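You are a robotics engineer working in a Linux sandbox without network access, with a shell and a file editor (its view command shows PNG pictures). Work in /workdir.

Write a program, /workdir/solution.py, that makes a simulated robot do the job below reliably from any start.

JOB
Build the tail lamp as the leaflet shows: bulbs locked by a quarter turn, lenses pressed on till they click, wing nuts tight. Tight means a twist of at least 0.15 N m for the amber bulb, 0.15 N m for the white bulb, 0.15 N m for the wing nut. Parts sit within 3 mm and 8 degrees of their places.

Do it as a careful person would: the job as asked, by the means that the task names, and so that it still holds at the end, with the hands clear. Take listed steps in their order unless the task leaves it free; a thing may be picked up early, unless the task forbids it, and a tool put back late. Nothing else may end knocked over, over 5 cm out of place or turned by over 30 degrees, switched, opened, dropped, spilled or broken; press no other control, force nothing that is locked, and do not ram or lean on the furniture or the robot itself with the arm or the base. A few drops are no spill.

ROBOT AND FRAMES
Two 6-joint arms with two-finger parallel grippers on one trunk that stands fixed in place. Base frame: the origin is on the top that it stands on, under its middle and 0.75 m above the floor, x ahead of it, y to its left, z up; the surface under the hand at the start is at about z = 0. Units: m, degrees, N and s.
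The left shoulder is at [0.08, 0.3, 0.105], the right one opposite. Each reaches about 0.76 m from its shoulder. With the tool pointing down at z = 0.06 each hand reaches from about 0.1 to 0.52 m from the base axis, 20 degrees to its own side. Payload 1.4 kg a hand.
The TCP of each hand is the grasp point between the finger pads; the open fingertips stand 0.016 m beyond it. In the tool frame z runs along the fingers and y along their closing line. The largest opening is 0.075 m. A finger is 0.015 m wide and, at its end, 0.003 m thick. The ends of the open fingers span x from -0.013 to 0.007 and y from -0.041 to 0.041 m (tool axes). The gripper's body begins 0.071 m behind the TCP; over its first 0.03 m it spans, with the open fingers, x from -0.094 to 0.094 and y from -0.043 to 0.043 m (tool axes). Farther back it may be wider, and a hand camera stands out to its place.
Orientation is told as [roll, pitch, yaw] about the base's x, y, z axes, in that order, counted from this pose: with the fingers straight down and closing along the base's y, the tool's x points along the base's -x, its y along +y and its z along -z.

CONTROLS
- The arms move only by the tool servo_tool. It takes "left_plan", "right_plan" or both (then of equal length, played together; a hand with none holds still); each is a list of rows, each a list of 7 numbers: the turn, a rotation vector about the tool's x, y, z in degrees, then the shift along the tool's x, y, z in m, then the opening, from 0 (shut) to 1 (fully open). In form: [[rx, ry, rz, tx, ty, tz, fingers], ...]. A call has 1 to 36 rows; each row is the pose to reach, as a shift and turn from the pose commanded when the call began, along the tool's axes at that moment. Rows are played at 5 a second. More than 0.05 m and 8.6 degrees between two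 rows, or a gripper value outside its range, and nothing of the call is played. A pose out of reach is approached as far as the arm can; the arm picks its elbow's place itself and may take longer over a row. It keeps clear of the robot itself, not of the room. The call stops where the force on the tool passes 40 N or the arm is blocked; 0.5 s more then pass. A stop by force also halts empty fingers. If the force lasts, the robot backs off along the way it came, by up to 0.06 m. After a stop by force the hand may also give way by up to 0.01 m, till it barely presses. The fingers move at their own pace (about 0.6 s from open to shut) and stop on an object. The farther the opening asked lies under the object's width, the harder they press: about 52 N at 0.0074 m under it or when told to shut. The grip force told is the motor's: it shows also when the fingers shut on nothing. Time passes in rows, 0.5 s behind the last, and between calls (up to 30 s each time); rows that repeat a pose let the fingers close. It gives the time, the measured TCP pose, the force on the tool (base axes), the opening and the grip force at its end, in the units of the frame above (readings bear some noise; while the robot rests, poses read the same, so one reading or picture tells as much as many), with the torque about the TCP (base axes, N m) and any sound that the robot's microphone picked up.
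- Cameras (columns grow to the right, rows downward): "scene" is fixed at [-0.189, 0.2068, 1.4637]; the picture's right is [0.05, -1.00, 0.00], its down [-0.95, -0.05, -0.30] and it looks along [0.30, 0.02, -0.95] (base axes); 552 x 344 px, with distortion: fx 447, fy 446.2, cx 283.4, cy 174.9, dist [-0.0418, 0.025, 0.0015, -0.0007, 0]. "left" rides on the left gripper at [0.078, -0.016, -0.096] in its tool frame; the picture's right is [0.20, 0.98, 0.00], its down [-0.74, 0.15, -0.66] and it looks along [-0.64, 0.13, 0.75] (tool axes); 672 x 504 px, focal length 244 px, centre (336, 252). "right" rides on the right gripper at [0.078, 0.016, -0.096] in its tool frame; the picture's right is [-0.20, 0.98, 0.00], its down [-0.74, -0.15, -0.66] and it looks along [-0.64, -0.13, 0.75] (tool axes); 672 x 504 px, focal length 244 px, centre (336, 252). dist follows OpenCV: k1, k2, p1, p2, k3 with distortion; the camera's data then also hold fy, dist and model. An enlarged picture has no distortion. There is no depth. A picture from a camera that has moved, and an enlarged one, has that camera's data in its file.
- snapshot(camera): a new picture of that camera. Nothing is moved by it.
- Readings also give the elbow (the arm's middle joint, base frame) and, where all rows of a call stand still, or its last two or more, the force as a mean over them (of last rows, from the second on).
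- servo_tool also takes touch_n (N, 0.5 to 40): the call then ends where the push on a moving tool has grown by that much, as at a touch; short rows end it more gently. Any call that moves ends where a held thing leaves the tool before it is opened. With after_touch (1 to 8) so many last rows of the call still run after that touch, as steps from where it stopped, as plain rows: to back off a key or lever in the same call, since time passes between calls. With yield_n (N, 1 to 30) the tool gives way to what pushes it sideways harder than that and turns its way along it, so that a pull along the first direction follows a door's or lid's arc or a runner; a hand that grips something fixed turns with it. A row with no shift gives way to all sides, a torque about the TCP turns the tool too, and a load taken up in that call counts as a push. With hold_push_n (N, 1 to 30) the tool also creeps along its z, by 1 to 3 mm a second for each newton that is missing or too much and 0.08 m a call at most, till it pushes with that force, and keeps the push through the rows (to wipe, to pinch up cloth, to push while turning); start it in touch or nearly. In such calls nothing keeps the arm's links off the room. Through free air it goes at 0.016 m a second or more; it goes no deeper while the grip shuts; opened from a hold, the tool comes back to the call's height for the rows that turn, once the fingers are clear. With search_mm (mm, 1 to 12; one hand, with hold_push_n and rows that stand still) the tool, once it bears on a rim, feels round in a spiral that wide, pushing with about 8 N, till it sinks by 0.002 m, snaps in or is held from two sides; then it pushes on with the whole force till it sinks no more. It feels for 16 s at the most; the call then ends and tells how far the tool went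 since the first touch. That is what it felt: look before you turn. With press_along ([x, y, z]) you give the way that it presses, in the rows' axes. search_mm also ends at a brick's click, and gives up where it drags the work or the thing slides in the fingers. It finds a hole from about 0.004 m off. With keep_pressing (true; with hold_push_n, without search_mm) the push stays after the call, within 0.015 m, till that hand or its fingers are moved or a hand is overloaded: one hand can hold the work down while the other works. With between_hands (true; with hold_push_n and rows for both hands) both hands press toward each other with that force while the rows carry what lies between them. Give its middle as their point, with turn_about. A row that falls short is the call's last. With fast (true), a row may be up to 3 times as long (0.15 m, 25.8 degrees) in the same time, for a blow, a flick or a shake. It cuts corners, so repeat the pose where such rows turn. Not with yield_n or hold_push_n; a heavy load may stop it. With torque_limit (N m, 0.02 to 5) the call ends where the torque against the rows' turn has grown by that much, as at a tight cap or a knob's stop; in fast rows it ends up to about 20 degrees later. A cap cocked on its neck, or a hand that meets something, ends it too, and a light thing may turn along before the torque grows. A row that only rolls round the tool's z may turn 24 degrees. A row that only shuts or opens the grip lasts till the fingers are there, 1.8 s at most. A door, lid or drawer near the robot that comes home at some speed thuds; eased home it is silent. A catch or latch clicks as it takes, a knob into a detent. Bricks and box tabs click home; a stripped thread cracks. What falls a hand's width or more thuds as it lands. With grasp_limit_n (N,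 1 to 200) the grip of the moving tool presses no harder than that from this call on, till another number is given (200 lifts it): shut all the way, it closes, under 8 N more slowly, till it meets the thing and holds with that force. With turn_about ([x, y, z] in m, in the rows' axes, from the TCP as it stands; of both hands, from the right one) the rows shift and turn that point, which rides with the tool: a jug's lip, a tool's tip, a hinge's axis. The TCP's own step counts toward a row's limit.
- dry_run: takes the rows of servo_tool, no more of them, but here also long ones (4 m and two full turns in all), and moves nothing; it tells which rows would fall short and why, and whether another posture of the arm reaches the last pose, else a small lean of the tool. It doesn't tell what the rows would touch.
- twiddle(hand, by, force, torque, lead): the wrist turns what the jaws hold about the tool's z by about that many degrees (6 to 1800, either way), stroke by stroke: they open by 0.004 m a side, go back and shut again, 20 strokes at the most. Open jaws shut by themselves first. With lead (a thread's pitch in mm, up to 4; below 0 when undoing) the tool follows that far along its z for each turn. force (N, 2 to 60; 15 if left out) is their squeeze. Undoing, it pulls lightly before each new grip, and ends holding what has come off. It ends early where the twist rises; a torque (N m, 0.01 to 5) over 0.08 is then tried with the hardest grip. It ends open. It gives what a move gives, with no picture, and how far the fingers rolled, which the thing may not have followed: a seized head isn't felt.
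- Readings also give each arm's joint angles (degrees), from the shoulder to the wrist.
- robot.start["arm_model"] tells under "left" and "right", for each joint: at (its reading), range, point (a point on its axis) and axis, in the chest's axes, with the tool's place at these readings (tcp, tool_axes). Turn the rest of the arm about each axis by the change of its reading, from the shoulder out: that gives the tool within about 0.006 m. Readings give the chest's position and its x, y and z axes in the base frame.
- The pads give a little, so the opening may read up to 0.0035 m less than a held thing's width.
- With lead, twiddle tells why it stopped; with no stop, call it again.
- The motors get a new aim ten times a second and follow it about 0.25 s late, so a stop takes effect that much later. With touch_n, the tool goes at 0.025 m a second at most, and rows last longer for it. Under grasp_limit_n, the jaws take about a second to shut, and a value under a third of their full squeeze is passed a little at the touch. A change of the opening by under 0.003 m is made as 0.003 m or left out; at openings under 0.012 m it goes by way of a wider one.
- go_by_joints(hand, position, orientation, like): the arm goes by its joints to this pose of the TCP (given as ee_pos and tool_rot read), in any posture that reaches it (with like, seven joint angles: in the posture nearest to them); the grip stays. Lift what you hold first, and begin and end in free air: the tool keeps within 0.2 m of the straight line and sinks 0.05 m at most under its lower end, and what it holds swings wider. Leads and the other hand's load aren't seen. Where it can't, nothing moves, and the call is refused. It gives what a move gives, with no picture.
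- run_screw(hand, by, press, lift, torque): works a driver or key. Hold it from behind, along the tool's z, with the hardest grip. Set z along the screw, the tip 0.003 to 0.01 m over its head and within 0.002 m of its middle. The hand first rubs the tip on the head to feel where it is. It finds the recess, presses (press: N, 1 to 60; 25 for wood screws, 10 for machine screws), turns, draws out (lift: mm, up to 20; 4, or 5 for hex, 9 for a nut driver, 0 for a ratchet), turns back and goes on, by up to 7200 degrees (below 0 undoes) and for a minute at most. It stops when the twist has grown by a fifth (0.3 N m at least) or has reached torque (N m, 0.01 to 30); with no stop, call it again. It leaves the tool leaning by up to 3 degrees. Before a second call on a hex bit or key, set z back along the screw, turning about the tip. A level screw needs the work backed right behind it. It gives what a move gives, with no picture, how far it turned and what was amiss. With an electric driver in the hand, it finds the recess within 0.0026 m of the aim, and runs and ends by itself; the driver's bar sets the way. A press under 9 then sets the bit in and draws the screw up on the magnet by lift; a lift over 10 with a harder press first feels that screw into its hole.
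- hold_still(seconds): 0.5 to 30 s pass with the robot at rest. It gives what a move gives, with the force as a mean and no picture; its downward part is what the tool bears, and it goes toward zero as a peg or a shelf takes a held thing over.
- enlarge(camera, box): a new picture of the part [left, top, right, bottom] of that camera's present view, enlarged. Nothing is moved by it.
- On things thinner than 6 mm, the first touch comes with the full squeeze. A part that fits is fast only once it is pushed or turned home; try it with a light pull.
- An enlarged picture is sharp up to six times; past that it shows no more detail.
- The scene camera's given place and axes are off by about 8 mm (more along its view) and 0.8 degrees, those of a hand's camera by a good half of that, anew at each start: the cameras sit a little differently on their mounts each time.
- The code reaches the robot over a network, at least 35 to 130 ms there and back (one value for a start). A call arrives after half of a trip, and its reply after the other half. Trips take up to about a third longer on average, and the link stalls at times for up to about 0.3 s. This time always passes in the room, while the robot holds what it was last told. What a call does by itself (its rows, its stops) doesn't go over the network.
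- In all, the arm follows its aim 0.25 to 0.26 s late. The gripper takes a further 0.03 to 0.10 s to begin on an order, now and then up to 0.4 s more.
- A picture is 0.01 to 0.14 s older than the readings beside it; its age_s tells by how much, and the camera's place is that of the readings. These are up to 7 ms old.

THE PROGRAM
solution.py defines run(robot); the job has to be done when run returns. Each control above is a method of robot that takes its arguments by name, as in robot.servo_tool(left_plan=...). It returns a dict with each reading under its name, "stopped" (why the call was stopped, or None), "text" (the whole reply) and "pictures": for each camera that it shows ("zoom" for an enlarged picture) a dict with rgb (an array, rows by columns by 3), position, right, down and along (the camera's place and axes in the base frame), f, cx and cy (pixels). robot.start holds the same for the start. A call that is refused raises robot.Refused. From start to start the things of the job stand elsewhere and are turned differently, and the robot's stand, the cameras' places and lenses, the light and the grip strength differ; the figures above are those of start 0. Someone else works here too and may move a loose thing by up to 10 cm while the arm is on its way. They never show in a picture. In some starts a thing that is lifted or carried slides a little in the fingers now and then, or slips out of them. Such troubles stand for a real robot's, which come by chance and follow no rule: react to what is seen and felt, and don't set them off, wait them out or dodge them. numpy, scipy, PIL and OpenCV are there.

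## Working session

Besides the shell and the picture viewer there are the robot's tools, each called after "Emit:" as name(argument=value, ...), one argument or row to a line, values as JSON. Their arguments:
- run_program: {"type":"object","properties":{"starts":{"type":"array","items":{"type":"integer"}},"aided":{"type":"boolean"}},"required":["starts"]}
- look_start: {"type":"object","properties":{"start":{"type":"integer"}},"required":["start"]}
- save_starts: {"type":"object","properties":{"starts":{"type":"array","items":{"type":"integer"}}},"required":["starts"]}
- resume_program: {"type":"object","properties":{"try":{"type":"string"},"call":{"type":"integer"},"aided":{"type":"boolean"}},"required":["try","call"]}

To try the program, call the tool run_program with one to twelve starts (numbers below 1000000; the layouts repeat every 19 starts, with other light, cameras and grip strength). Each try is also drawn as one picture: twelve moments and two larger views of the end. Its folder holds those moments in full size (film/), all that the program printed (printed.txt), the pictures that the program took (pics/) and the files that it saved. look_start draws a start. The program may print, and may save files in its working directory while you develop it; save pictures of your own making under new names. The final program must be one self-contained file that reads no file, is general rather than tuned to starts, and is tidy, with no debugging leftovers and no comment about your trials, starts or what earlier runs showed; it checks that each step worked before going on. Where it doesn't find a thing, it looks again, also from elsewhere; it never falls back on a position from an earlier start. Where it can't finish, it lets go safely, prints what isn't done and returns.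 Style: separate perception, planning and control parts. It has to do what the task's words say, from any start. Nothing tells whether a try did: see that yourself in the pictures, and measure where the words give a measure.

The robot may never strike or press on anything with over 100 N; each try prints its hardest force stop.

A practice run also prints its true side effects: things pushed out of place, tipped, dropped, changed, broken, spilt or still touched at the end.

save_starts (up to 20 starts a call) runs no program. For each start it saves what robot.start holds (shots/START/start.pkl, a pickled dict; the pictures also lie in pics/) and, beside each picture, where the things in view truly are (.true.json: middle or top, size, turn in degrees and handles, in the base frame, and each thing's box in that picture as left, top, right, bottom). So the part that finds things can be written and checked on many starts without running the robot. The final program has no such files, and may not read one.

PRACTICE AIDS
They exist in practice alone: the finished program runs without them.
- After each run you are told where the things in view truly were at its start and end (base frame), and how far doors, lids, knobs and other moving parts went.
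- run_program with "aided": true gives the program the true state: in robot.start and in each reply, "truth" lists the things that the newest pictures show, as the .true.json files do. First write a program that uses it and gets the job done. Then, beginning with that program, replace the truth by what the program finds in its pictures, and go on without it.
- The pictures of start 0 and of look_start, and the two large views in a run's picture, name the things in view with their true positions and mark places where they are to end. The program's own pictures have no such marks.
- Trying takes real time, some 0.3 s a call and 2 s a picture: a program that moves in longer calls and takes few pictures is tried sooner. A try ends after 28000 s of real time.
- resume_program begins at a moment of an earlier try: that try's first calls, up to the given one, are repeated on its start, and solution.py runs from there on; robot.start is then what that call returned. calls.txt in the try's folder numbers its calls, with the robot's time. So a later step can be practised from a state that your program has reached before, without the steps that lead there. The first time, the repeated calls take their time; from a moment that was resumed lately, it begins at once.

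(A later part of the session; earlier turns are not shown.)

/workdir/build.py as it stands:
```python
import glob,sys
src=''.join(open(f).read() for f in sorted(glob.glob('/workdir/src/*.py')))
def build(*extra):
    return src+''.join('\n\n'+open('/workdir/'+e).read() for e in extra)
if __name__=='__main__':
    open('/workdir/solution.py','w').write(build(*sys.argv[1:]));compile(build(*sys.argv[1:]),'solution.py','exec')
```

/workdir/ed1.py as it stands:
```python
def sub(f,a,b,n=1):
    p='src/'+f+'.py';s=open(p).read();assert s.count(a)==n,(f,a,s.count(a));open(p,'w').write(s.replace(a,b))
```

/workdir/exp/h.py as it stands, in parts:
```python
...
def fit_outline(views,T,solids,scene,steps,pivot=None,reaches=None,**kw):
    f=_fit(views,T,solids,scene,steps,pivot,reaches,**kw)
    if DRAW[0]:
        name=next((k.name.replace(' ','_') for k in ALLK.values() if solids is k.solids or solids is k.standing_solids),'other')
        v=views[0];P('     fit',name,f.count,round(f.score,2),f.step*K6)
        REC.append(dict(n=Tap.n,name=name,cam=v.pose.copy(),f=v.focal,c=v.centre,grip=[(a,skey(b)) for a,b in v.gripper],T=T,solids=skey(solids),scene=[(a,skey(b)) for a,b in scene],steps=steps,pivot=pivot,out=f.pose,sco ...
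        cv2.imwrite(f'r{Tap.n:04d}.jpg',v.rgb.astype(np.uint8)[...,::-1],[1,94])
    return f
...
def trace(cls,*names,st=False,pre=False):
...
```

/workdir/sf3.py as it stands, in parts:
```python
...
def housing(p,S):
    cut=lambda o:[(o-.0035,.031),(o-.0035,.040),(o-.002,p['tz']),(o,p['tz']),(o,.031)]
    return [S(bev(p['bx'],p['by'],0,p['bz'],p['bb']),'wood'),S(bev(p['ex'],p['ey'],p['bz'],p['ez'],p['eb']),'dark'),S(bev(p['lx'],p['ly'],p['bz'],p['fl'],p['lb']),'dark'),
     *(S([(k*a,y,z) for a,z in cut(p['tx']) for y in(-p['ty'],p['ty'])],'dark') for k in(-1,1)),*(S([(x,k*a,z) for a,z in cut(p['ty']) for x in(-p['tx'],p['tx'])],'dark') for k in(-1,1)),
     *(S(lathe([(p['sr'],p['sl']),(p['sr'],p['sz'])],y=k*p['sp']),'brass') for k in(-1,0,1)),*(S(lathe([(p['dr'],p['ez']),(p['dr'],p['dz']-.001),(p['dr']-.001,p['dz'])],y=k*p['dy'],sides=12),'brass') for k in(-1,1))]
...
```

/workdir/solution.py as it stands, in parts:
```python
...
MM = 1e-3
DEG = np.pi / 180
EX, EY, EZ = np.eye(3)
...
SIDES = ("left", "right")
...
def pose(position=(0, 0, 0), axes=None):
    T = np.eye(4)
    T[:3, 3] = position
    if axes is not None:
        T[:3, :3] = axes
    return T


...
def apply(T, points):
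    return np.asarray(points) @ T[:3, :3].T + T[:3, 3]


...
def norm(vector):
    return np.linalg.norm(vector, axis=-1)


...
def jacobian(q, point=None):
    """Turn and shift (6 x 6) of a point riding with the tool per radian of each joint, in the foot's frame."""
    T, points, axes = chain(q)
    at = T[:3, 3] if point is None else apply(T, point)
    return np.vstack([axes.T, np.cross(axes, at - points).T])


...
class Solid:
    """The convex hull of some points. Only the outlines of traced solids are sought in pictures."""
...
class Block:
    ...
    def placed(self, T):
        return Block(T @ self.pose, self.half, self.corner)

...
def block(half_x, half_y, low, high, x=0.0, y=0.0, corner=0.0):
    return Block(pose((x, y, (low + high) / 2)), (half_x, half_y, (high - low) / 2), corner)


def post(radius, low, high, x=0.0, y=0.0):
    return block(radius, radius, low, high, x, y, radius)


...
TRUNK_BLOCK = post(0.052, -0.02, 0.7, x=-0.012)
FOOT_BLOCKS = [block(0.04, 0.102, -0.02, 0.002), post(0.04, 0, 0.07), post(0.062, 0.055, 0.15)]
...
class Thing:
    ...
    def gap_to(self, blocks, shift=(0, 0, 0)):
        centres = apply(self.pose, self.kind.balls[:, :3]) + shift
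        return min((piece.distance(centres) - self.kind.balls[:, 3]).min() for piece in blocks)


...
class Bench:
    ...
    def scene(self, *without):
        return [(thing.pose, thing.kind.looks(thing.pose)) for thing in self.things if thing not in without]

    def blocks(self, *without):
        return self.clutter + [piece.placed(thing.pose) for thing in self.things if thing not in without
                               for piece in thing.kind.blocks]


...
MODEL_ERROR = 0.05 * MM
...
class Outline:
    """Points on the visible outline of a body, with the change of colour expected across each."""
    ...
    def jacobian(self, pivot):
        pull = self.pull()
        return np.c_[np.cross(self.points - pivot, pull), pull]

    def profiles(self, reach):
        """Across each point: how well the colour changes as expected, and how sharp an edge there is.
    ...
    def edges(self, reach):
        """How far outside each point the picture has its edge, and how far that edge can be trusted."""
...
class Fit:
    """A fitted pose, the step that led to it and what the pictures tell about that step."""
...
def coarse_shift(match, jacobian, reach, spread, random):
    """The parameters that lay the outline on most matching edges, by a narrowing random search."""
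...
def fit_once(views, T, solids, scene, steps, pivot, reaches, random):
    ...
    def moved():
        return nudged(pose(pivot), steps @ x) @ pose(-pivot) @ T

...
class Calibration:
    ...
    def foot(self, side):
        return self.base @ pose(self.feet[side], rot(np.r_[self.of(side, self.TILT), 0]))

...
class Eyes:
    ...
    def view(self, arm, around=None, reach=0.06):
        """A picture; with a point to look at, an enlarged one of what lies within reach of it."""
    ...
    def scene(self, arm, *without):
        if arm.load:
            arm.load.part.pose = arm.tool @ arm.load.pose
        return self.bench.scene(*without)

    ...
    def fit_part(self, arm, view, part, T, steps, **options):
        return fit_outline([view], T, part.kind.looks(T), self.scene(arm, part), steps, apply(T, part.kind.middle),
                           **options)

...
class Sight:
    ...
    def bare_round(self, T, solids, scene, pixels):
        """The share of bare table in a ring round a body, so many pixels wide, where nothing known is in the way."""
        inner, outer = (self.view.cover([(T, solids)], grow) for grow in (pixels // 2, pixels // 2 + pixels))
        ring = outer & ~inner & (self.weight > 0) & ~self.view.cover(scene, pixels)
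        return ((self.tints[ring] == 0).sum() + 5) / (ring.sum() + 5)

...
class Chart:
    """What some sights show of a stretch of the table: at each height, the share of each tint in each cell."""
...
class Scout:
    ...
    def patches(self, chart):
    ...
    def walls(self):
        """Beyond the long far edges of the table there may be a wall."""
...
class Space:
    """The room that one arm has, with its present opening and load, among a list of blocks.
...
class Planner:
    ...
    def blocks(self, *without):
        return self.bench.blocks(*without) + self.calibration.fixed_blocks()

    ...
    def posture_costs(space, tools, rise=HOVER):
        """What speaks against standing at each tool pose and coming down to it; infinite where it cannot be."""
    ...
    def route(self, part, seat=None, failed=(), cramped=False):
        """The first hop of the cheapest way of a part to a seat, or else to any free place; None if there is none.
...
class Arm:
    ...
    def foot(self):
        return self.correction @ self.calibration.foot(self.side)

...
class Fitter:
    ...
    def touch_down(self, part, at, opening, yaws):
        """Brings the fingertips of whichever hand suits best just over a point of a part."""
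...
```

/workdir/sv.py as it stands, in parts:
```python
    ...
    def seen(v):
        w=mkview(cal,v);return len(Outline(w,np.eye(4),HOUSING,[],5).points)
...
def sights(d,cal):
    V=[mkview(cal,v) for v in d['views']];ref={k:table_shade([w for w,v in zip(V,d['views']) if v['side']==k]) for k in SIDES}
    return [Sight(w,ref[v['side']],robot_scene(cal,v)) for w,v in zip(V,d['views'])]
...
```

```bash
cd /workdir && grep -n "fit_outline(\|reaches=\|tries=" src/*.py | cut -c1-170; sed -n 244,275p src/d_models.py; sed -n 60,67p exp/h.py | cut -c1-400; grep -n "fit_outline" exp/h.py | cut -c1-400
```

```text
src/e_outline.py:223:def fit_outline(views, T, solids, scene, steps, pivot=None, reaches=None, tries=3):
src/g_eyes.py:45:        fit = fit_outline([view], tool, fingers, self.scene(arm), freedom(0.3 * DEG, 4 * MM), view.pose[:3, 3])
src/g_eyes.py:60:        fit = fit_outline([view], housing.pose, HOUSING, self.scene(arm, housing), steps, view.pose[:3, 3])
src/g_eyes.py:67:        return fit_outline([view], T, part.kind.looks(T), self.scene(arm, part), steps, apply(T, part.kind.middle),
src/g_eyes.py:134:        return max((self.fit_part(arm, view, part, T, steps, tries=1) for T in guesses), key=lambda fit: fit.evidence)
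src/i_scout.py:87:        fits = [fit_outline([sights[index].view], thing.pose, solids, scene, steps, middle)
src/m_arm.py:188:    def settle(self, goal, point=(0, 0, 0), tolerance=0.4 * MM, height=1.2 * MM, heading=1.0 * DEG, tries=10):
src/n_hands.py:95:        arm.settle(goal, tolerance=1.0 * MM, height=1.0 * MM, heading=1.5 * DEG, tries=4)
src/o_fitter.py:136:        arm.settle(tools[0], tolerance=1.5 * MM, heading=3 * DEG, tries=2)

    lying = wings(wing, (0.0013, 0.0015)) + [Solid(lathe([(0.0065, 0), (0.0065, 0.0102)]), "steel")]
    standing = wings(wing[3:], (-0.0015, 0.0015)) + [Solid(lathe([(0.0065, 0.0099), (0.0065, 0.0102)]), "steel")]
    grasps = [pinch((0, 0, 0.007), 0.004 - abs(lean) / 2e4, 0, lean, 0.013, 0.026, cost=abs(lean) / 15)
              for lean in (0, 15, -15, 28, -28)]
    # On its side a nut may have one wing tip on the table, so the lowest corner of the pads goes there.
    tips = {0: (2.5, 0), 20: (2.5, 0), -20: (2.5, 0), 54: (4.0, -2.2), -54: (4.0, 3.5), 60: (4.2, -2.2), -60: (4.2, 3.5),
            75: (4.5, -0.9), -75: (4.5, 2.4), 90: (5.5, 0.9), -90: (5.5, 0.9), 110: (4.3, 2.9), -110: (4.3, -1.5)}
    grasps += [pinch((0, 0, 0.013), depth * MM, 90, lean, 0.032, 0.043, aside=aside * MM, fitting=False)
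               for lean, (depth, aside) in tips.items()]
    rests = [pose((0, 0.009, 0.0065), rot(EX * 90 * DEG)), np.eye(4)]
    return Kind("wing nut", lying, [post(0.0065, 0, 0.01), block(0.016, 0.0015, 0.004, 0.0176)], 2,
                np.array([(0, 0, 0.0055, 0.0055), (0.012, 0, 0.013, 0.004), (-0.012, 0, 0.013, 0.004)]), grasps, 25,
                rests, rests + [pose(EZ * 0.0025, rot(EX * 22 * DEG))], standing,
                turning_grasps=[pinch(EZ * 0.008, 0.003 - abs(lean) / 5e4, 0, lean, 0.013, 0.02) for lean in range(-8, 37, 4)])


def leaflet_kind():
    """A board that leans back on a stand; the origin is the middle of its lower edge."""
    lean = rot(EY * 27 * DEG)
    tent = [(x, y, z) for x, z in ((0, 0), (0, 0.004), (0.133, 0.265), (0.193, 0)) for y in (-0.21, 0.21)]
    blocks = [Block(pose(lean @ (0.028, 0, 0.149), lean), (0.03, 0.213, 0.151)), block(0.04, 0.213, 0, 0.2, 0.153)]
    front = [Solid([(x, y + side, z) for x, z in ((0, 0), (0, 0.004), (0.05, 0.102), (0.05, 0)) for side in (-0.07, 0.07)],
                   "paper") for y in (-0.14, 0, 0.14)]
    return Kind("leaflet", front + [Solid(tent, "paper", False)], blocks, 1, front=[Solid(tent[:6], "paper")])


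def seal_rest_kind():
    pieces = [(0.031, 0.07, 0, 0.004, 0, 0)] + [(0.031, 0.004, 0, 0.012, 0, y) for y in (-0.0575, 0.0575)]
    return Kind("seal rest", [Solid(slab(*piece), "wood") for piece in pieces], [block(*piece) for piece in pieces], 2)


        v=views[0];P('     fit',name,f.count,round(f.score,2),f.step*K6)
        REC.append(dict(n=Tap.n,name=name,cam=v.pose.copy(),f=v.focal,c=v.centre,grip=[(a,skey(b)) for a,b in v.gripper],T=T,solids=skey(solids),scene=[(a,skey(b)) for a,b in scene],steps=steps,pivot=pivot,out=f.pose,score=f.score))
        cv2.imwrite(f'r{Tap.n:04d}.jpg',v.rgb.astype(np.uint8)[...,::-1],[1,94])
    return f
def state(arm,tag=''):
    P('  ST',tag,arm.side[0],'tcp',np.round(arm.tool[:3,3]*1e3,1),'w',round(arm.width*1e3,1),'slack',np.round(arm.slack/DEG,1),'F',arm.force,'T',arm.torque,*(['load',np.round(D6(arm.tool@arm.load.pose),1),'raw',round((chain(arm.reading)[0]@arm.load.pose)[2,3]*1e3,1),'rawtcp',round(chain(arm.reading)[0][2,3]*1e3,1)] if arm.load else []))
def brief(x):
    if isinstance(x,Arm): return x.side
55:_fit=fit_outline;DRAW=[False]
56:def fit_outline(views,T,solids,scene,steps,pivot=None,reaches=None,**kw):
```

```bash
cd /workdir && cat > e20.py <<'EOF'
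from ed1 import sub
sub('c_solids','''        self.aside, self.low, self.cell, self.height = distance_transform_edt(~cells, cell) - cell / 2, low, cell, height
''','''        self.aside = distance_transform_edt(~cells, cell) - cell / 2
        self.low, self.cell, self.height = low, cell, height
''')
sub('d_models','''    body = MM * np.array([(85, 18 * outward, -112, 39), (42, 10 * outward, -114, 33), (-45, 0, -172, 54), (-34, 0, -78, 68)])
    finger = MM * np.array([(0, 1, 3, 34), (-34, 5, -33, 38), (-77, 10, -64, 44), (-4, 15, -60, 39)]) + (0, width / 2, 0, 0)
    return np.vstack([body, finger, finger * (1, -1, 1, 1)])
''','''    body = MM * np.array([(85, 18, -112, 39), (42, 10, -114, 33), (-45, 0, -172, 54), (-34, 0, -78, 68)])
    finger = MM * np.array([(0, 1, 3, 34), (-34, 5, -33, 38), (-77, 10, -64, 44), (-4, 15, -60, 39)])
    finger[:, 1] += width / 2
    return np.vstack([body * (1, outward, 1, 1), finger, finger * (1, -1, 1, 1)])
''')
sub('d_models','''TRUNK_FENCE, FOOT_FENCE, SHOULDER_FENCE = post(0.035, -0.05, 0.04), block(0.016, 0.086, -0.05, 0.046), post(0.04, 0.075, 0.135)
''','''TRUNK_FENCE = post(0.035, -0.05, 0.04)
FOOT_FENCE, SHOULDER_FENCE = block(0.016, 0.086, -0.05, 0.046), post(0.04, 0.075, 0.135)
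''')
sub('d_models','''cost=cost) for depth, cost in ((0.004, 0), (0.0005, 8))
                 for y in (-0.031, 0.031) for lean in (0, 10, 20, 30)], 30, [pose(EZ * 0.012), np.eye(4)])
''','''cost=cost)
                 for depth, cost in ((0.004, 0), (0.0005, 8)) for y in (-0.031, 0.031) for lean in (0, 10, 20, 30)],
                30, [pose(EZ * 0.012), np.eye(4)])
''')
sub('d_models','''    tips = {0: (2.5, 0), 20: (2.5, 0), -20: (2.5, 0), 54: (4.0, -2.2), -54: (4.0, 3.5), 60: (4.2, -2.2), -60: (4.2, 3.5),
            75: (4.5, -0.9), -75: (4.5, 2.4), 90: (5.5, 0.9), -90: (5.5, 0.9), 110: (4.3, 2.9), -110: (4.3, -1.5)}
''','''    tips = {0: (2.5, 0), 20: (2.5, 0), -20: (2.5, 0), 54: (4.0, -2.2), -54: (4.0, 3.5),
            60: (4.2, -2.2), -60: (4.2, 3.5), 75: (4.5, -0.9), -75: (4.5, 2.4),
            90: (5.5, 0.9), -90: (5.5, 0.9), 110: (4.3, 2.9), -110: (4.3, -1.5)}
''')
sub('d_models','''0, lean, 0.013, 0.02) for lean in range(-8, 37, 4)])
''','''0, lean, 0.013, 0.02)
                                for lean in range(-8, 37, 4)])
''')
sub('d_models','''    front = [Solid([(x, y + side, z) for x, z in ((0, 0), (0, 0.004), (0.05, 0.102), (0.05, 0)) for side in (-0.07, 0.07)],
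                   "paper") for y in (-0.14, 0, 0.14)]
''','''    low = ((0, 0), (0, 0.004), (0.05, 0.102), (0.05, 0))
    front = [Solid([(x, y + side, z) for x, z in low for side in (-0.07, 0.07)], "paper") for y in (-0.14, 0, 0.14)]
''')
sub('d_models','''"wood")], [block(0.0785, 0.0185, 0, 0.0157)], 2)
''','''"wood")],
              [block(0.0785, 0.0185, 0, 0.0157)], 2)
''')
sub('e_outline','''        at = np.float32(pixels)
        return np.float32(cv2.remap(self.rgb, at[..., 0], at[..., 1], cv2.INTER_LINEAR, borderMode=cv2.BORDER_REPLICATE))
''','''        columns, rows = np.moveaxis(np.float32(pixels), -1, 0)
        return np.float32(cv2.remap(self.rgb, columns, rows, cv2.INTER_LINEAR, borderMode=cv2.BORDER_REPLICATE))
''')
sub('e_outline','''    def rays(self, pixels):
        """Directions of pixels, scaled to a depth of one."""
        slope = (np.asarray(pixels, float) - self.centre) / self.focal
        return slope @ self.pose[:3, :2].T + self.pose[:3, 2]

    def on_level(self, pixels, height=0.0):
        rays = self.rays(pixels)
        return self.pose[:3, 3] + rays * ((height - self.pose[2, 3]) / np.minimum(rays[..., 2:], -1e-3))
''','''    def rays(self, pixels):
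        """Directions of pixels, scaled to a depth of one."""
        slope = (np.asarray(pixels, float) - self.centre) / self.focal
        return slope @ self.pose[:3, :2].T + self.pose[:3, 2]
''')
sub('e_outline','''def fit_outline(views, T, solids, scene, steps, pivot=None, reaches=None, tries=3):
    """Moves a body from the pose T, within the given steps about the pivot, till its outline fits the views."""
''','''def fit_outline(view, T, solids, scene, steps, pivot, tries=3):
    """Moves a body from the pose T, within the given steps about the pivot, till its outline fits the view."""
''')
sub('e_outline','fit_once(views, T, solids, scene, steps, pivot, reaches, np.random','fit_once(view, T, solids, scene, steps, pivot, np.random')
sub('e_outline','''def fit_once(views, T, solids, scene, steps, pivot, reaches, random):
    pivot = T[:3, 3] if pivot is None else pivot
''','''def fit_once(view, T, solids, scene, steps, pivot, random):
    """Seeks the edges within ever fewer pixels: first by a random search, then by weighted least squares."""
''')
sub('e_outline','''    def trace(spacing):
        return [outline for outline in (Outline(view, moved(), solids, scene, spacing) for view in views)
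                if len(outline.points)]

    if reaches is None:
        doubt = np.hstack([1] + [norm(outline.jacobian(pivot) @ steps) for outline in trace(12)])
        widest = min(2.5 * np.percentile(doubt, 80), 80)
        reaches = [int(widest / 2 ** k) for k in range(4) if widest / 2 ** k >= 9] + [6, 4, 4]
    for reach in reaches:
        outlines = trace(7 if reach > 8 else 4)
        if sum(len(outline.points) for outline in outlines) < 8:
            return Fit(moved(), steps @ x)
        full = np.vstack([outline.jacobian(pivot + (steps @ x)[3:]) for outline in outlines])
        J = full @ steps
        if reach > 8:
            match = np.vstack([outline.profiles(reach)[0] / (1 + outline.varied[:, None]) for outline in outlines])
            match = match.astype(np.float32)
            x += coarse_shift(match, J, reach, reach / reaches[0], random)
            continue
        offset, trust = np.hstack([outline.edges(reach) for outline in outlines])
        swell = np.hstack([0.2 + MODEL_ERROR * outline.view.focal / outline.depths for outline in outlines])
''','''    doubt = np.r_[1, norm(Outline(view, moved(), solids, scene, 12).jacobian(pivot) @ steps)]
    widest = min(2.5 * np.percentile(doubt, 80), 80)
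    reaches = [int(widest / 2 ** k) for k in range(4) if widest / 2 ** k >= 9] + [6, 4, 4]
    for reach in reaches:
        outline = Outline(view, moved(), solids, scene, 7 if reach > 8 else 4)
        if len(outline.points) < 8:
            return Fit(moved(), steps @ x)
        full = outline.jacobian(pivot + (steps @ x)[3:])
        J = full @ steps
        if reach > 8:
            match = np.float32(outline.profiles(reach)[0] / (1 + outline.varied[:, None]))
            x += coarse_shift(match, J, reach, reach / reaches[0], random)
            continue
        offset, trust = outline.edges(reach)
        swell = 0.2 + MODEL_ERROR * view.focal / outline.depths
''')
sub('g_eyes','fit_outline([view], tool','fit_outline(view, tool')
sub('g_eyes','fit_outline([view], housing','fit_outline(view, housing')
sub('g_eyes','fit_outline([view], T,','fit_outline(view, T,')
sub('i_scout','fit_outline([sights[index].view],','fit_outline(sights[index].view,')
sub('f_calibration','''        return [TRUNK_BLOCK.placed(self.base)] + [piece.placed(self.foot(side)) for side in SIDES for piece in FOOT_BLOCKS]
''','''        feet = [piece.placed(self.foot(side)) for side in SIDES for piece in FOOT_BLOCKS]
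        return [TRUNK_BLOCK.placed(self.base)] + feet
''')
sub('g_eyes','''        fit, guess = max(((self.fit_part(arm, view, part, T, steps), T) for T in guesses), key=lambda pair: pair[0].evidence)
''','''        fits = ((self.fit_part(arm, view, part, T, steps), T) for T in guesses)
        fit, guess = max(fits, key=lambda pair: pair[0].evidence)
''')
sub('g_eyes','''The pose of a part in the housing that is within some doubt of where it is thought; None if it is not seen.''','''The pose of a part in the housing, within some doubt of where it is thought; None if it is not seen.''')
sub('i_scout','''        return apply(self.calibration.base, [(-0.1, -0.85, 0), (0.85, -0.85, 0), (0.85, 0.85, 0), (-0.1, 0.85, 0)])[:, :2]
''','''        """The corners of what lies within the arms' reach."""
        corners = [(-0.1, -0.85, 0), (0.85, -0.85, 0), (0.85, 0.85, 0), (-0.1, 0.85, 0)]
        return apply(self.calibration.base, corners)[:, :2]
''')
sub('i_scout','''        return (best.bare_round(thing.pose, solids, scene, 4) > self.BARE
                and not any(decoy.kind is thing.kind and norm(decoy.middle - thing.middle) < 0.02 for decoy in self.decoys))
''','''        known = any(decoy.kind is thing.kind and norm(decoy.middle - thing.middle) < 0.02 for decoy in self.decoys)
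        return best.bare_round(thing.pose, solids, scene, 4) > self.BARE and not known
''')
sub('i_scout','''        self.bench.clutter = self.patches(Chart(sights, self.bench.scene(), self.bench.top, self.FINE, 0.05)) + self.walls()
''','''        rest = Chart(sights, self.bench.scene(), self.bench.top, self.FINE, 0.05)
        self.bench.clutter = self.patches(rest) + self.walls()
''')
sub('l_routes','''            if min(part.gap_to(blocks, along * run) for run in (0.01, 0.03, 0.05, 0.07)) < min(part.gap_to(blocks) - MM, 0.004):
''','''            narrowest = min(part.gap_to(blocks, along * run) for run in (0.01, 0.03, 0.05, 0.07))
            if narrowest < min(part.gap_to(blocks) - MM, 0.004):
''')
sub('l_routes','''                costs = self.posture_costs(Space(arm, self.blocks(), 0.0, cramped=cramped), starts, hover) + outcome
''','''                before, after = (Space(arm, some, 0.0, cramped=cramped) for some in (self.blocks(), blocks))
                costs = self.posture_costs(before, starts, hover) + outcome
''')
sub('l_routes','''self.posture_costs(Space(arm, blocks, 0.0, cramped=cramped), starts + pose(along * run)''','''self.posture_costs(after, starts + pose(along * run)''')
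sub('l_routes','''        yield min(filter(None, (self.route(part, seat, failed) for part in parts)), key=lambda hop: hop.cost, default=None)
''','''        hops = (self.route(part, seat, failed) for part in parts)
        yield min(filter(None, hops), key=lambda hop: hop.cost, default=None)
''')
sub('m_arm','''        slack = self.slack
        for sign in (-1, 1):
            usable = (way == sign) & (moved * sign > 0.1 * DEG) & (slack * sign > 0.2 * DEG) & (slack * sign < 2.4 * DEG)
            self.friction[sign][usable] += 0.6 * (slack * sign - self.friction[sign])[usable]
''','''        for sign in (-1, 1):
            lag = self.slack * sign
            usable = (way == sign) & (moved * sign > 0.1 * DEG) & (lag > 0.2 * DEG) & (lag < 2.4 * DEG)
            self.friction[sign][usable] += 0.6 * (lag - self.friction[sign])[usable]
''')
sub('m_arm','''        self.force = np.array(reply[self.side + "_ft_force"])
''','')
sub('o_fitter','''Brings the load down into its seat; where it catches, it is lifted, measured again and tried a little aside.''','''Brings the load down into its seat; where it catches, it is lifted, measured anew and tried aside.''')
sub('o_fitter','''Planner.STEP * k)) for k, tool in enumerate(tools)]
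''','''Planner.STEP * k))
                for k, tool in enumerate(tools)]
''')
sub('o_fitter','def touch_down(self, part, at,','def touch_down(self, at,')
sub('o_fitter','just over a point of a part.','just over a point in the housing.')
sub('o_fitter','self.touch_down(part, EZ *','self.touch_down(EZ *')
sub('o_fitter','self.touch_down(part, part.pose','self.touch_down(part.pose')
sub('z_job','''Looks over the whole table again, then from over each stretch of it; tells whether all of a kind were found.''','''Looks over the whole table again, ever more closely; tells whether all of a kind were found.''')
EOF
python3 e20.py && sed -n 55,59p exp/h.py && python3 build.py && awk 'length>120{print FILENAME":"FNR": "$0}' solution.py
```

```text
_fit=fit_outline;DRAW=[False]
def fit_outline(views,T,solids,scene,steps,pivot=None,reaches=None,**kw):
    f=_fit(views,T,solids,scene,steps,pivot,reaches,**kw)
    if DRAW[0]:
        name=next((k.name.replace(' ','_') for k in ALLK.values() if solids is k.solids or solids is k.standing_solids),'other')
```

```bash
cd /workdir && ls && diff -r src_063 src | head -400
```

```text
an1.py
an2.py
an3.py
an4.py
an5.py
an6.py
build.py
ck.py
ckl.py
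dev.py
e1.py
e10.py
e11.py
e12.py
e13.py
e14.py
e15.py
e16.py
e17.py
e18.py
e19.py
e2.py
e20.py
e3.py
e4.py
e5.py
e6.py
e7.py
e8.py
e9.py
ed1.py
eng.py
exp
lg.sh
lib.py
mk.py
mont.py
of.py
pics
rec.py
runs
sf.py
sf2.py
sf3.py
shots
show.py
sm.py
solution.py
src
src_031
src_036
src_040
src_046
src_048
src_051
src_054
src_055
src_056
src_063
start0
sv.py
t1.py
t10.py
t100.py
t11.py
t12.py
t13.py
t14.py
t15.py
t16.py
t17.py
t18.py
t19.py
t2.py
t20.py
t21.py
t22.py
t23.py
t24.py
t25.py
t26.py
t27.py
t28.py
t29.py
t3.py
t30.py
t31.py
t32.py
t33.py
t34.py
t35.py
t36.py
t37.py
t4.py
t40.py
t41.py
t42.py
t43.py
t44.py
t45.py
t46.py
t47.py
t48.py
t49.py
t5.py
t50.py
t51.py
t52.py
t53.py
t54.py
t55.py
t56.py
t57.py
t58.py
t59.py
t6.py
t60.py
t61.py
t62.py
t63.py
t64.py
t65.py
t66.py
t67.py
t68.py
t69.py
t7.py
t70.py
t71.py
t72.py
t73.py
t74.py
t75.py
t76.py
t77.py
t78.py
t79.py
t8.py
t80.py
t81.py
t82.py
t83.py
t84.py
t85.py
t86.py
t87.py
t88.py
t89.py
t9.py
t90.py
t91.py
t92.py
t93.py
t94.py
t95.py
t96.py
t97.py
t98.py
t99.py
tmp
diff -r src_063/c_solids.py src/c_solids.py
110c110,111
<         self.aside, self.low, self.cell, self.height = distance_transform_edt(~cells, cell) - cell / 2, low, cell, height
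---
>         self.aside = distance_transform_edt(~cells, cell) - cell / 2
>         self.low, self.cell, self.height = low, cell, height
diff -r src_063/d_models.py src/d_models.py
49,51c49,52
<     body = MM * np.array([(85, 18 * outward, -112, 39), (42, 10 * outward, -114, 33), (-45, 0, -172, 54), (-34, 0, -78, 68)])
<     finger = MM * np.array([(0, 1, 3, 34), (-34, 5, -33, 38), (-77, 10, -64, 44), (-4, 15, -60, 39)]) + (0, width / 2, 0, 0)
<     return np.vstack([body, finger, finger * (1, -1, 1, 1)])
---
>     body = MM * np.array([(85, 18, -112, 39), (42, 10, -114, 33), (-45, 0, -172, 54), (-34, 0, -78, 68)])
>     finger = MM * np.array([(0, 1, 3, 34), (-34, 5, -33, 38), (-77, 10, -64, 44), (-4, 15, -60, 39)])
>     finger[:, 1] += width / 2
>     return np.vstack([body * (1, outward, 1, 1), finger, finger * (1, -1, 1, 1)])
84c85,86
< TRUNK_FENCE, FOOT_FENCE, SHOULDER_FENCE = post(0.035, -0.05, 0.04), block(0.016, 0.086, -0.05, 0.046), post(0.04, 0.075, 0.135)
---
> TRUNK_FENCE = post(0.035, -0.05, 0.04)
> FOOT_FENCE, SHOULDER_FENCE = block(0.016, 0.086, -0.05, 0.046), post(0.04, 0.075, 0.135)
178,179c180,182
<                 [pinch((0, y, 0.0015), depth, 0, lean, 0.014, 0.026, cost=cost) for depth, cost in ((0.004, 0), (0.0005, 8))
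<                  for y in (-0.031, 0.031) for lean in (0, 10, 20, 30)], 30, [pose(EZ * 0.012), np.eye(4)])
---
>                 [pinch((0, y, 0.0015), depth, 0, lean, 0.014, 0.026, cost=cost)
>                  for depth, cost in ((0.004, 0), (0.0005, 8)) for y in (-0.031, 0.031) for lean in (0, 10, 20, 30)],
>                 30, [pose(EZ * 0.012), np.eye(4)])
250,251c253,255
<     tips = {0: (2.5, 0), 20: (2.5, 0), -20: (2.5, 0), 54: (4.0, -2.2), -54: (4.0, 3.5), 60: (4.2, -2.2), -60: (4.2, 3.5),
<             75: (4.5, -0.9), -75: (4.5, 2.4), 90: (5.5, 0.9), -90: (5.5, 0.9), 110: (4.3, 2.9), -110: (4.3, -1.5)}
---
>     tips = {0: (2.5, 0), 20: (2.5, 0), -20: (2.5, 0), 54: (4.0, -2.2), -54: (4.0, 3.5),
>             60: (4.2, -2.2), -60: (4.2, 3.5), 75: (4.5, -0.9), -75: (4.5, 2.4),
>             90: (5.5, 0.9), -90: (5.5, 0.9), 110: (4.3, 2.9), -110: (4.3, -1.5)}
258c262,263
<                 turning_grasps=[pinch(EZ * 0.008, 0.003 - abs(lean) / 5e4, 0, lean, 0.013, 0.02) for lean in range(-8, 37, 4)])
---
>                 turning_grasps=[pinch(EZ * 0.008, 0.003 - abs(lean) / 5e4, 0, lean, 0.013, 0.02)
>                                 for lean in range(-8, 37, 4)])
266,267c271,272
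<     front = [Solid([(x, y + side, z) for x, z in ((0, 0), (0, 0.004), (0.05, 0.102), (0.05, 0)) for side in (-0.07, 0.07)],
<                    "paper") for y in (-0.14, 0, 0.14)]
---
>     low = ((0, 0), (0, 0.004), (0.05, 0.102), (0.05, 0))
>     front = [Solid([(x, y + side, z) for x, z in low for side in (-0.07, 0.07)], "paper") for y in (-0.14, 0, 0.14)]
277c282,283
< HOLDER = Kind("bulb holder", [Solid(bevelled(0.0783, 0.0185, 0, 0.0155), "wood")], [block(0.0785, 0.0185, 0, 0.0157)], 2)
---
> HOLDER = Kind("bulb holder", [Solid(bevelled(0.0783, 0.0185, 0, 0.0155), "wood")],
>               [block(0.0785, 0.0185, 0, 0.0157)], 2)
diff -r src_063/e_outline.py src/e_outline.py
38,41d37
<     def on_level(self, pixels, height=0.0):
<         rays = self.rays(pixels)
<         return self.pose[:3, 3] + rays * ((height - self.pose[2, 3]) / np.minimum(rays[..., 2:], -1e-3))
< 
93,94c89,90
<         at = np.float32(pixels)
<         return np.float32(cv2.remap(self.rgb, at[..., 0], at[..., 1], cv2.INTER_LINEAR, borderMode=cv2.BORDER_REPLICATE))
---
>         columns, rows = np.moveaxis(np.float32(pixels), -1, 0)
>         return np.float32(cv2.remap(self.rgb, columns, rows, cv2.INTER_LINEAR, borderMode=cv2.BORDER_REPLICATE))
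223,224c219,220
< def fit_outline(views, T, solids, scene, steps, pivot=None, reaches=None, tries=3):
<     """Moves a body from the pose T, within the given steps about the pivot, till its outline fits the views."""
---
> def fit_outline(view, T, solids, scene, steps, pivot, tries=3):
>     """Moves a body from the pose T, within the given steps about the pivot, till its outline fits the view."""
227c223
<         fit = fit_once(views, T, solids, scene, steps, pivot, reaches, np.random.default_rng(seed))
---
>         fit = fit_once(view, T, solids, scene, steps, pivot, np.random.default_rng(seed))
234,235c230,231
< def fit_once(views, T, solids, scene, steps, pivot, reaches, random):
<     pivot = T[:3, 3] if pivot is None else pivot
---
> def fit_once(view, T, solids, scene, steps, pivot, random):
>     """Seeks the edges within ever fewer pixels: first by a random search, then by weighted least squares."""
241,248c237,239
<     def trace(spacing):
<         return [outline for outline in (Outline(view, moved(), solids, scene, spacing) for view in views)
<                 if len(outline.points)]
< 
<     if reaches is None:
<         doubt = np.hstack([1] + [norm(outline.jacobian(pivot) @ steps) for outline in trace(12)])
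<         widest = min(2.5 * np.percentile(doubt, 80), 80)
<         reaches = [int(widest / 2 ** k) for k in range(4) if widest / 2 ** k >= 9] + [6, 4, 4]
---
>     doubt = np.r_[1, norm(Outline(view, moved(), solids, scene, 12).jacobian(pivot) @ steps)]
>     widest = min(2.5 * np.percentile(doubt, 80), 80)
>     reaches = [int(widest / 2 ** k) for k in range(4) if widest / 2 ** k >= 9] + [6, 4, 4]
250,251c241,242
<         outlines = trace(7 if reach > 8 else 4)
<         if sum(len(outline.points) for outline in outlines) < 8:
---
>         outline = Outline(view, moved(), solids, scene, 7 if reach > 8 else 4)
>         if len(outline.points) < 8:
253c244
<         full = np.vstack([outline.jacobian(pivot + (steps @ x)[3:]) for outline in outlines])
---
>         full = outline.jacobian(pivot + (steps @ x)[3:])
256,257c247
<             match = np.vstack([outline.profiles(reach)[0] / (1 + outline.varied[:, None]) for outline in outlines])
<             match = match.astype(np.float32)
---
>             match = np.float32(outline.profiles(reach)[0] / (1 + outline.varied[:, None]))
260,261c250,251
<         offset, trust = np.hstack([outline.edges(reach) for outline in outlines])
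<         swell = np.hstack([0.2 + MODEL_ERROR * outline.view.focal / outline.depths for outline in outlines])
---
>         offset, trust = outline.edges(reach)
>         swell = 0.2 + MODEL_ERROR * view.focal / outline.depths
diff -r src_063/f_calibration.py src/f_calibration.py
60c60,61
<         return [TRUNK_BLOCK.placed(self.base)] + [piece.placed(self.foot(side)) for side in SIDES for piece in FOOT_BLOCKS]
---
>         feet = [piece.placed(self.foot(side)) for side in SIDES for piece in FOOT_BLOCKS]
>         return [TRUNK_BLOCK.placed(self.base)] + feet
diff -r src_063/g_eyes.py src/g_eyes.py
45c45
<         fit = fit_outline([view], tool, fingers, self.scene(arm), freedom(0.3 * DEG, 4 * MM), view.pose[:3, 3])
---
>         fit = fit_outline(view, tool, fingers, self.scene(arm), freedom(0.3 * DEG, 4 * MM), view.pose[:3, 3])
60c60
<         fit = fit_outline([view], housing.pose, HOUSING, self.scene(arm, housing), steps, view.pose[:3, 3])
---
>         fit = fit_outline(view, housing.pose, HOUSING, self.scene(arm, housing), steps, view.pose[:3, 3])
67c67
<         return fit_outline([view], T, part.kind.looks(T), self.scene(arm, part), steps, apply(T, part.kind.middle),
---
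>         return fit_outline(view, T, part.kind.looks(T), self.scene(arm, part), steps, apply(T, part.kind.middle),
100c100,101
<         fit, guess = max(((self.fit_part(arm, view, part, T, steps), T) for T in guesses), key=lambda pair: pair[0].evidence)
---
>         fits = ((self.fit_part(arm, view, part, T, steps), T) for T in guesses)
>         fit, guess = max(fits, key=lambda pair: pair[0].evidence)
144c145
<         """The pose of a part in the housing that is within some doubt of where it is thought; None if it is not seen."""
---
>         """The pose of a part in the housing, within some doubt of where it is thought; None if it is not seen."""
diff -r src_063/i_scout.py src/i_scout.py
45c45,47
<         return apply(self.calibration.base, [(-0.1, -0.85, 0), (0.85, -0.85, 0), (0.85, 0.85, 0), (-0.1, 0.85, 0)])[:, :2]
---
>         """The corners of what lies within the arms' reach."""
>         corners = [(-0.1, -0.85, 0), (0.85, -0.85, 0), (0.85, 0.85, 0), (-0.1, 0.85, 0)]
>         return apply(self.calibration.base, corners)[:, :2]
87c89
<         fits = [fit_outline([sights[index].view], thing.pose, solids, scene, steps, middle)
---
>         fits = [fit_outline(sights[index].view, thing.pose, solids, scene, steps, middle)
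104,105c106,107
<         return (best.bare_round(thing.pose, solids, scene, 4) > self.BARE
<                 and not any(decoy.kind is thing.kind and norm(decoy.middle - thing.middle) < 0.02 for decoy in self.decoys))
---
>         known = any(decoy.kind is thing.kind and norm(decoy.middle - thing.middle) < 0.02 for decoy in self.decoys)
>         return best.bare_round(thing.pose, solids, scene, 4) > self.BARE and not known
167c169,170
<         self.bench.clutter = self.patches(Chart(sights, self.bench.scene(), self.bench.top, self.FINE, 0.05)) + self.walls()
---
>         rest = Chart(sights, self.bench.scene(), self.bench.top, self.FINE, 0.05)
>         self.bench.clutter = self.patches(rest) + self.walls()
diff -r src_063/l_routes.py src/l_routes.py
171c171,172
<             if min(part.gap_to(blocks, along * run) for run in (0.01, 0.03, 0.05, 0.07)) < min(part.gap_to(blocks) - MM, 0.004):
---
>             narrowest = min(part.gap_to(blocks, along * run) for run in (0.01, 0.03, 0.05, 0.07))
>             if narrowest < min(part.gap_to(blocks) - MM, 0.004):
182c183,184
<                 costs = self.posture_costs(Space(arm, self.blocks(), 0.0, cramped=cramped), starts, hover) + outcome
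---
>                 before, after = (Space(arm, some, 0.0, cramped=cramped) for some in (self.blocks(), blocks))
>                 costs = self.posture_costs(before, starts, hover) + outcome
184c186
<                     costs += self.posture_costs(Space(arm, blocks, 0.0, cramped=cramped), starts + pose(along * run) - np.eye(4), hover) / 2
---
>                     costs += self.posture_costs(after, starts + pose(along * run) - np.eye(4), hover) / 2
205c207,208
<         yield min(filter(None, (self.route(part, seat, failed) for part in parts)), key=lambda hop: hop.cost, default=None)
---
>         hops = (self.route(part, seat, failed) for part in parts)
>         yield min(filter(None, hops), key=lambda hop: hop.cost, default=None)
diff -r src_063/m_arm.py src/m_arm.py
44d43
<         self.force = np.array(reply[self.side + "_ft_force"])
138d136
<         slack = self.slack
140,141c138,140
<             usable = (way == sign) & (moved * sign > 0.1 * DEG) & (slack * sign > 0.2 * DEG) & (slack * sign < 2.4 * DEG)
<             self.friction[sign][usable] += 0.6 * (slack * sign - self.friction[sign])[usable]
---
>             lag = self.slack * sign
>             usable = (way == sign) & (moved * sign > 0.1 * DEG) & (lag > 0.2 * DEG) & (lag < 2.4 * DEG)
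>             self.friction[sign][usable] += 0.6 * (lag - self.friction[sign])[usable]
diff -r src_063/o_fitter.py src/o_fitter.py
66c66
<         """Brings the load down into its seat; where it catches, it is lifted, measured again and tried a little aside."""
---
>         """Brings the load down into its seat; where it catches, it is lifted, measured anew and tried aside."""
97,98c97,98
<     def touch_down(self, part, at, opening, yaws):
<         """Brings the fingertips of whichever hand suits best just over a point of a part."""
---
>     def touch_down(self, at, opening, yaws):
>         """Brings the fingertips of whichever hand suits best just over a point in the housing."""
109c109
<         arm = self.touch_down(part, EZ * (part.pose[2, 3] + 0.003), 0.059, (0, 180))
---
>         arm = self.touch_down(EZ * (part.pose[2, 3] + 0.003), 0.059, (0, 180))
118c118
<         arm = self.touch_down(part, part.pose[:3, 3] + EZ * 0.052, 0.02, range(0, 360, 30))
---
>         arm = self.touch_down(part.pose[:3, 3] + EZ * 0.052, 0.02, range(0, 360, 30))
139c139,140
<         path = [shifted(tool, (start - tools[0])[:3, 3] - EZ * (MM + lead * Planner.STEP * k)) for k, tool in enumerate(tools)]
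---
>         path = [shifted(tool, (start - tools[0])[:3, 3] - EZ * (MM + lead * Planner.STEP * k))
>                 for k, tool in enumerate(tools)]
diff -r src_063/z_job.py src/z_job.py
72c72
<         """Looks over the whole table again, then from over each stretch of it; tells whether all of a kind were found."""
---
>         """Looks over the whole table again, ever more closely; tells whether all of a kind were found."""
```

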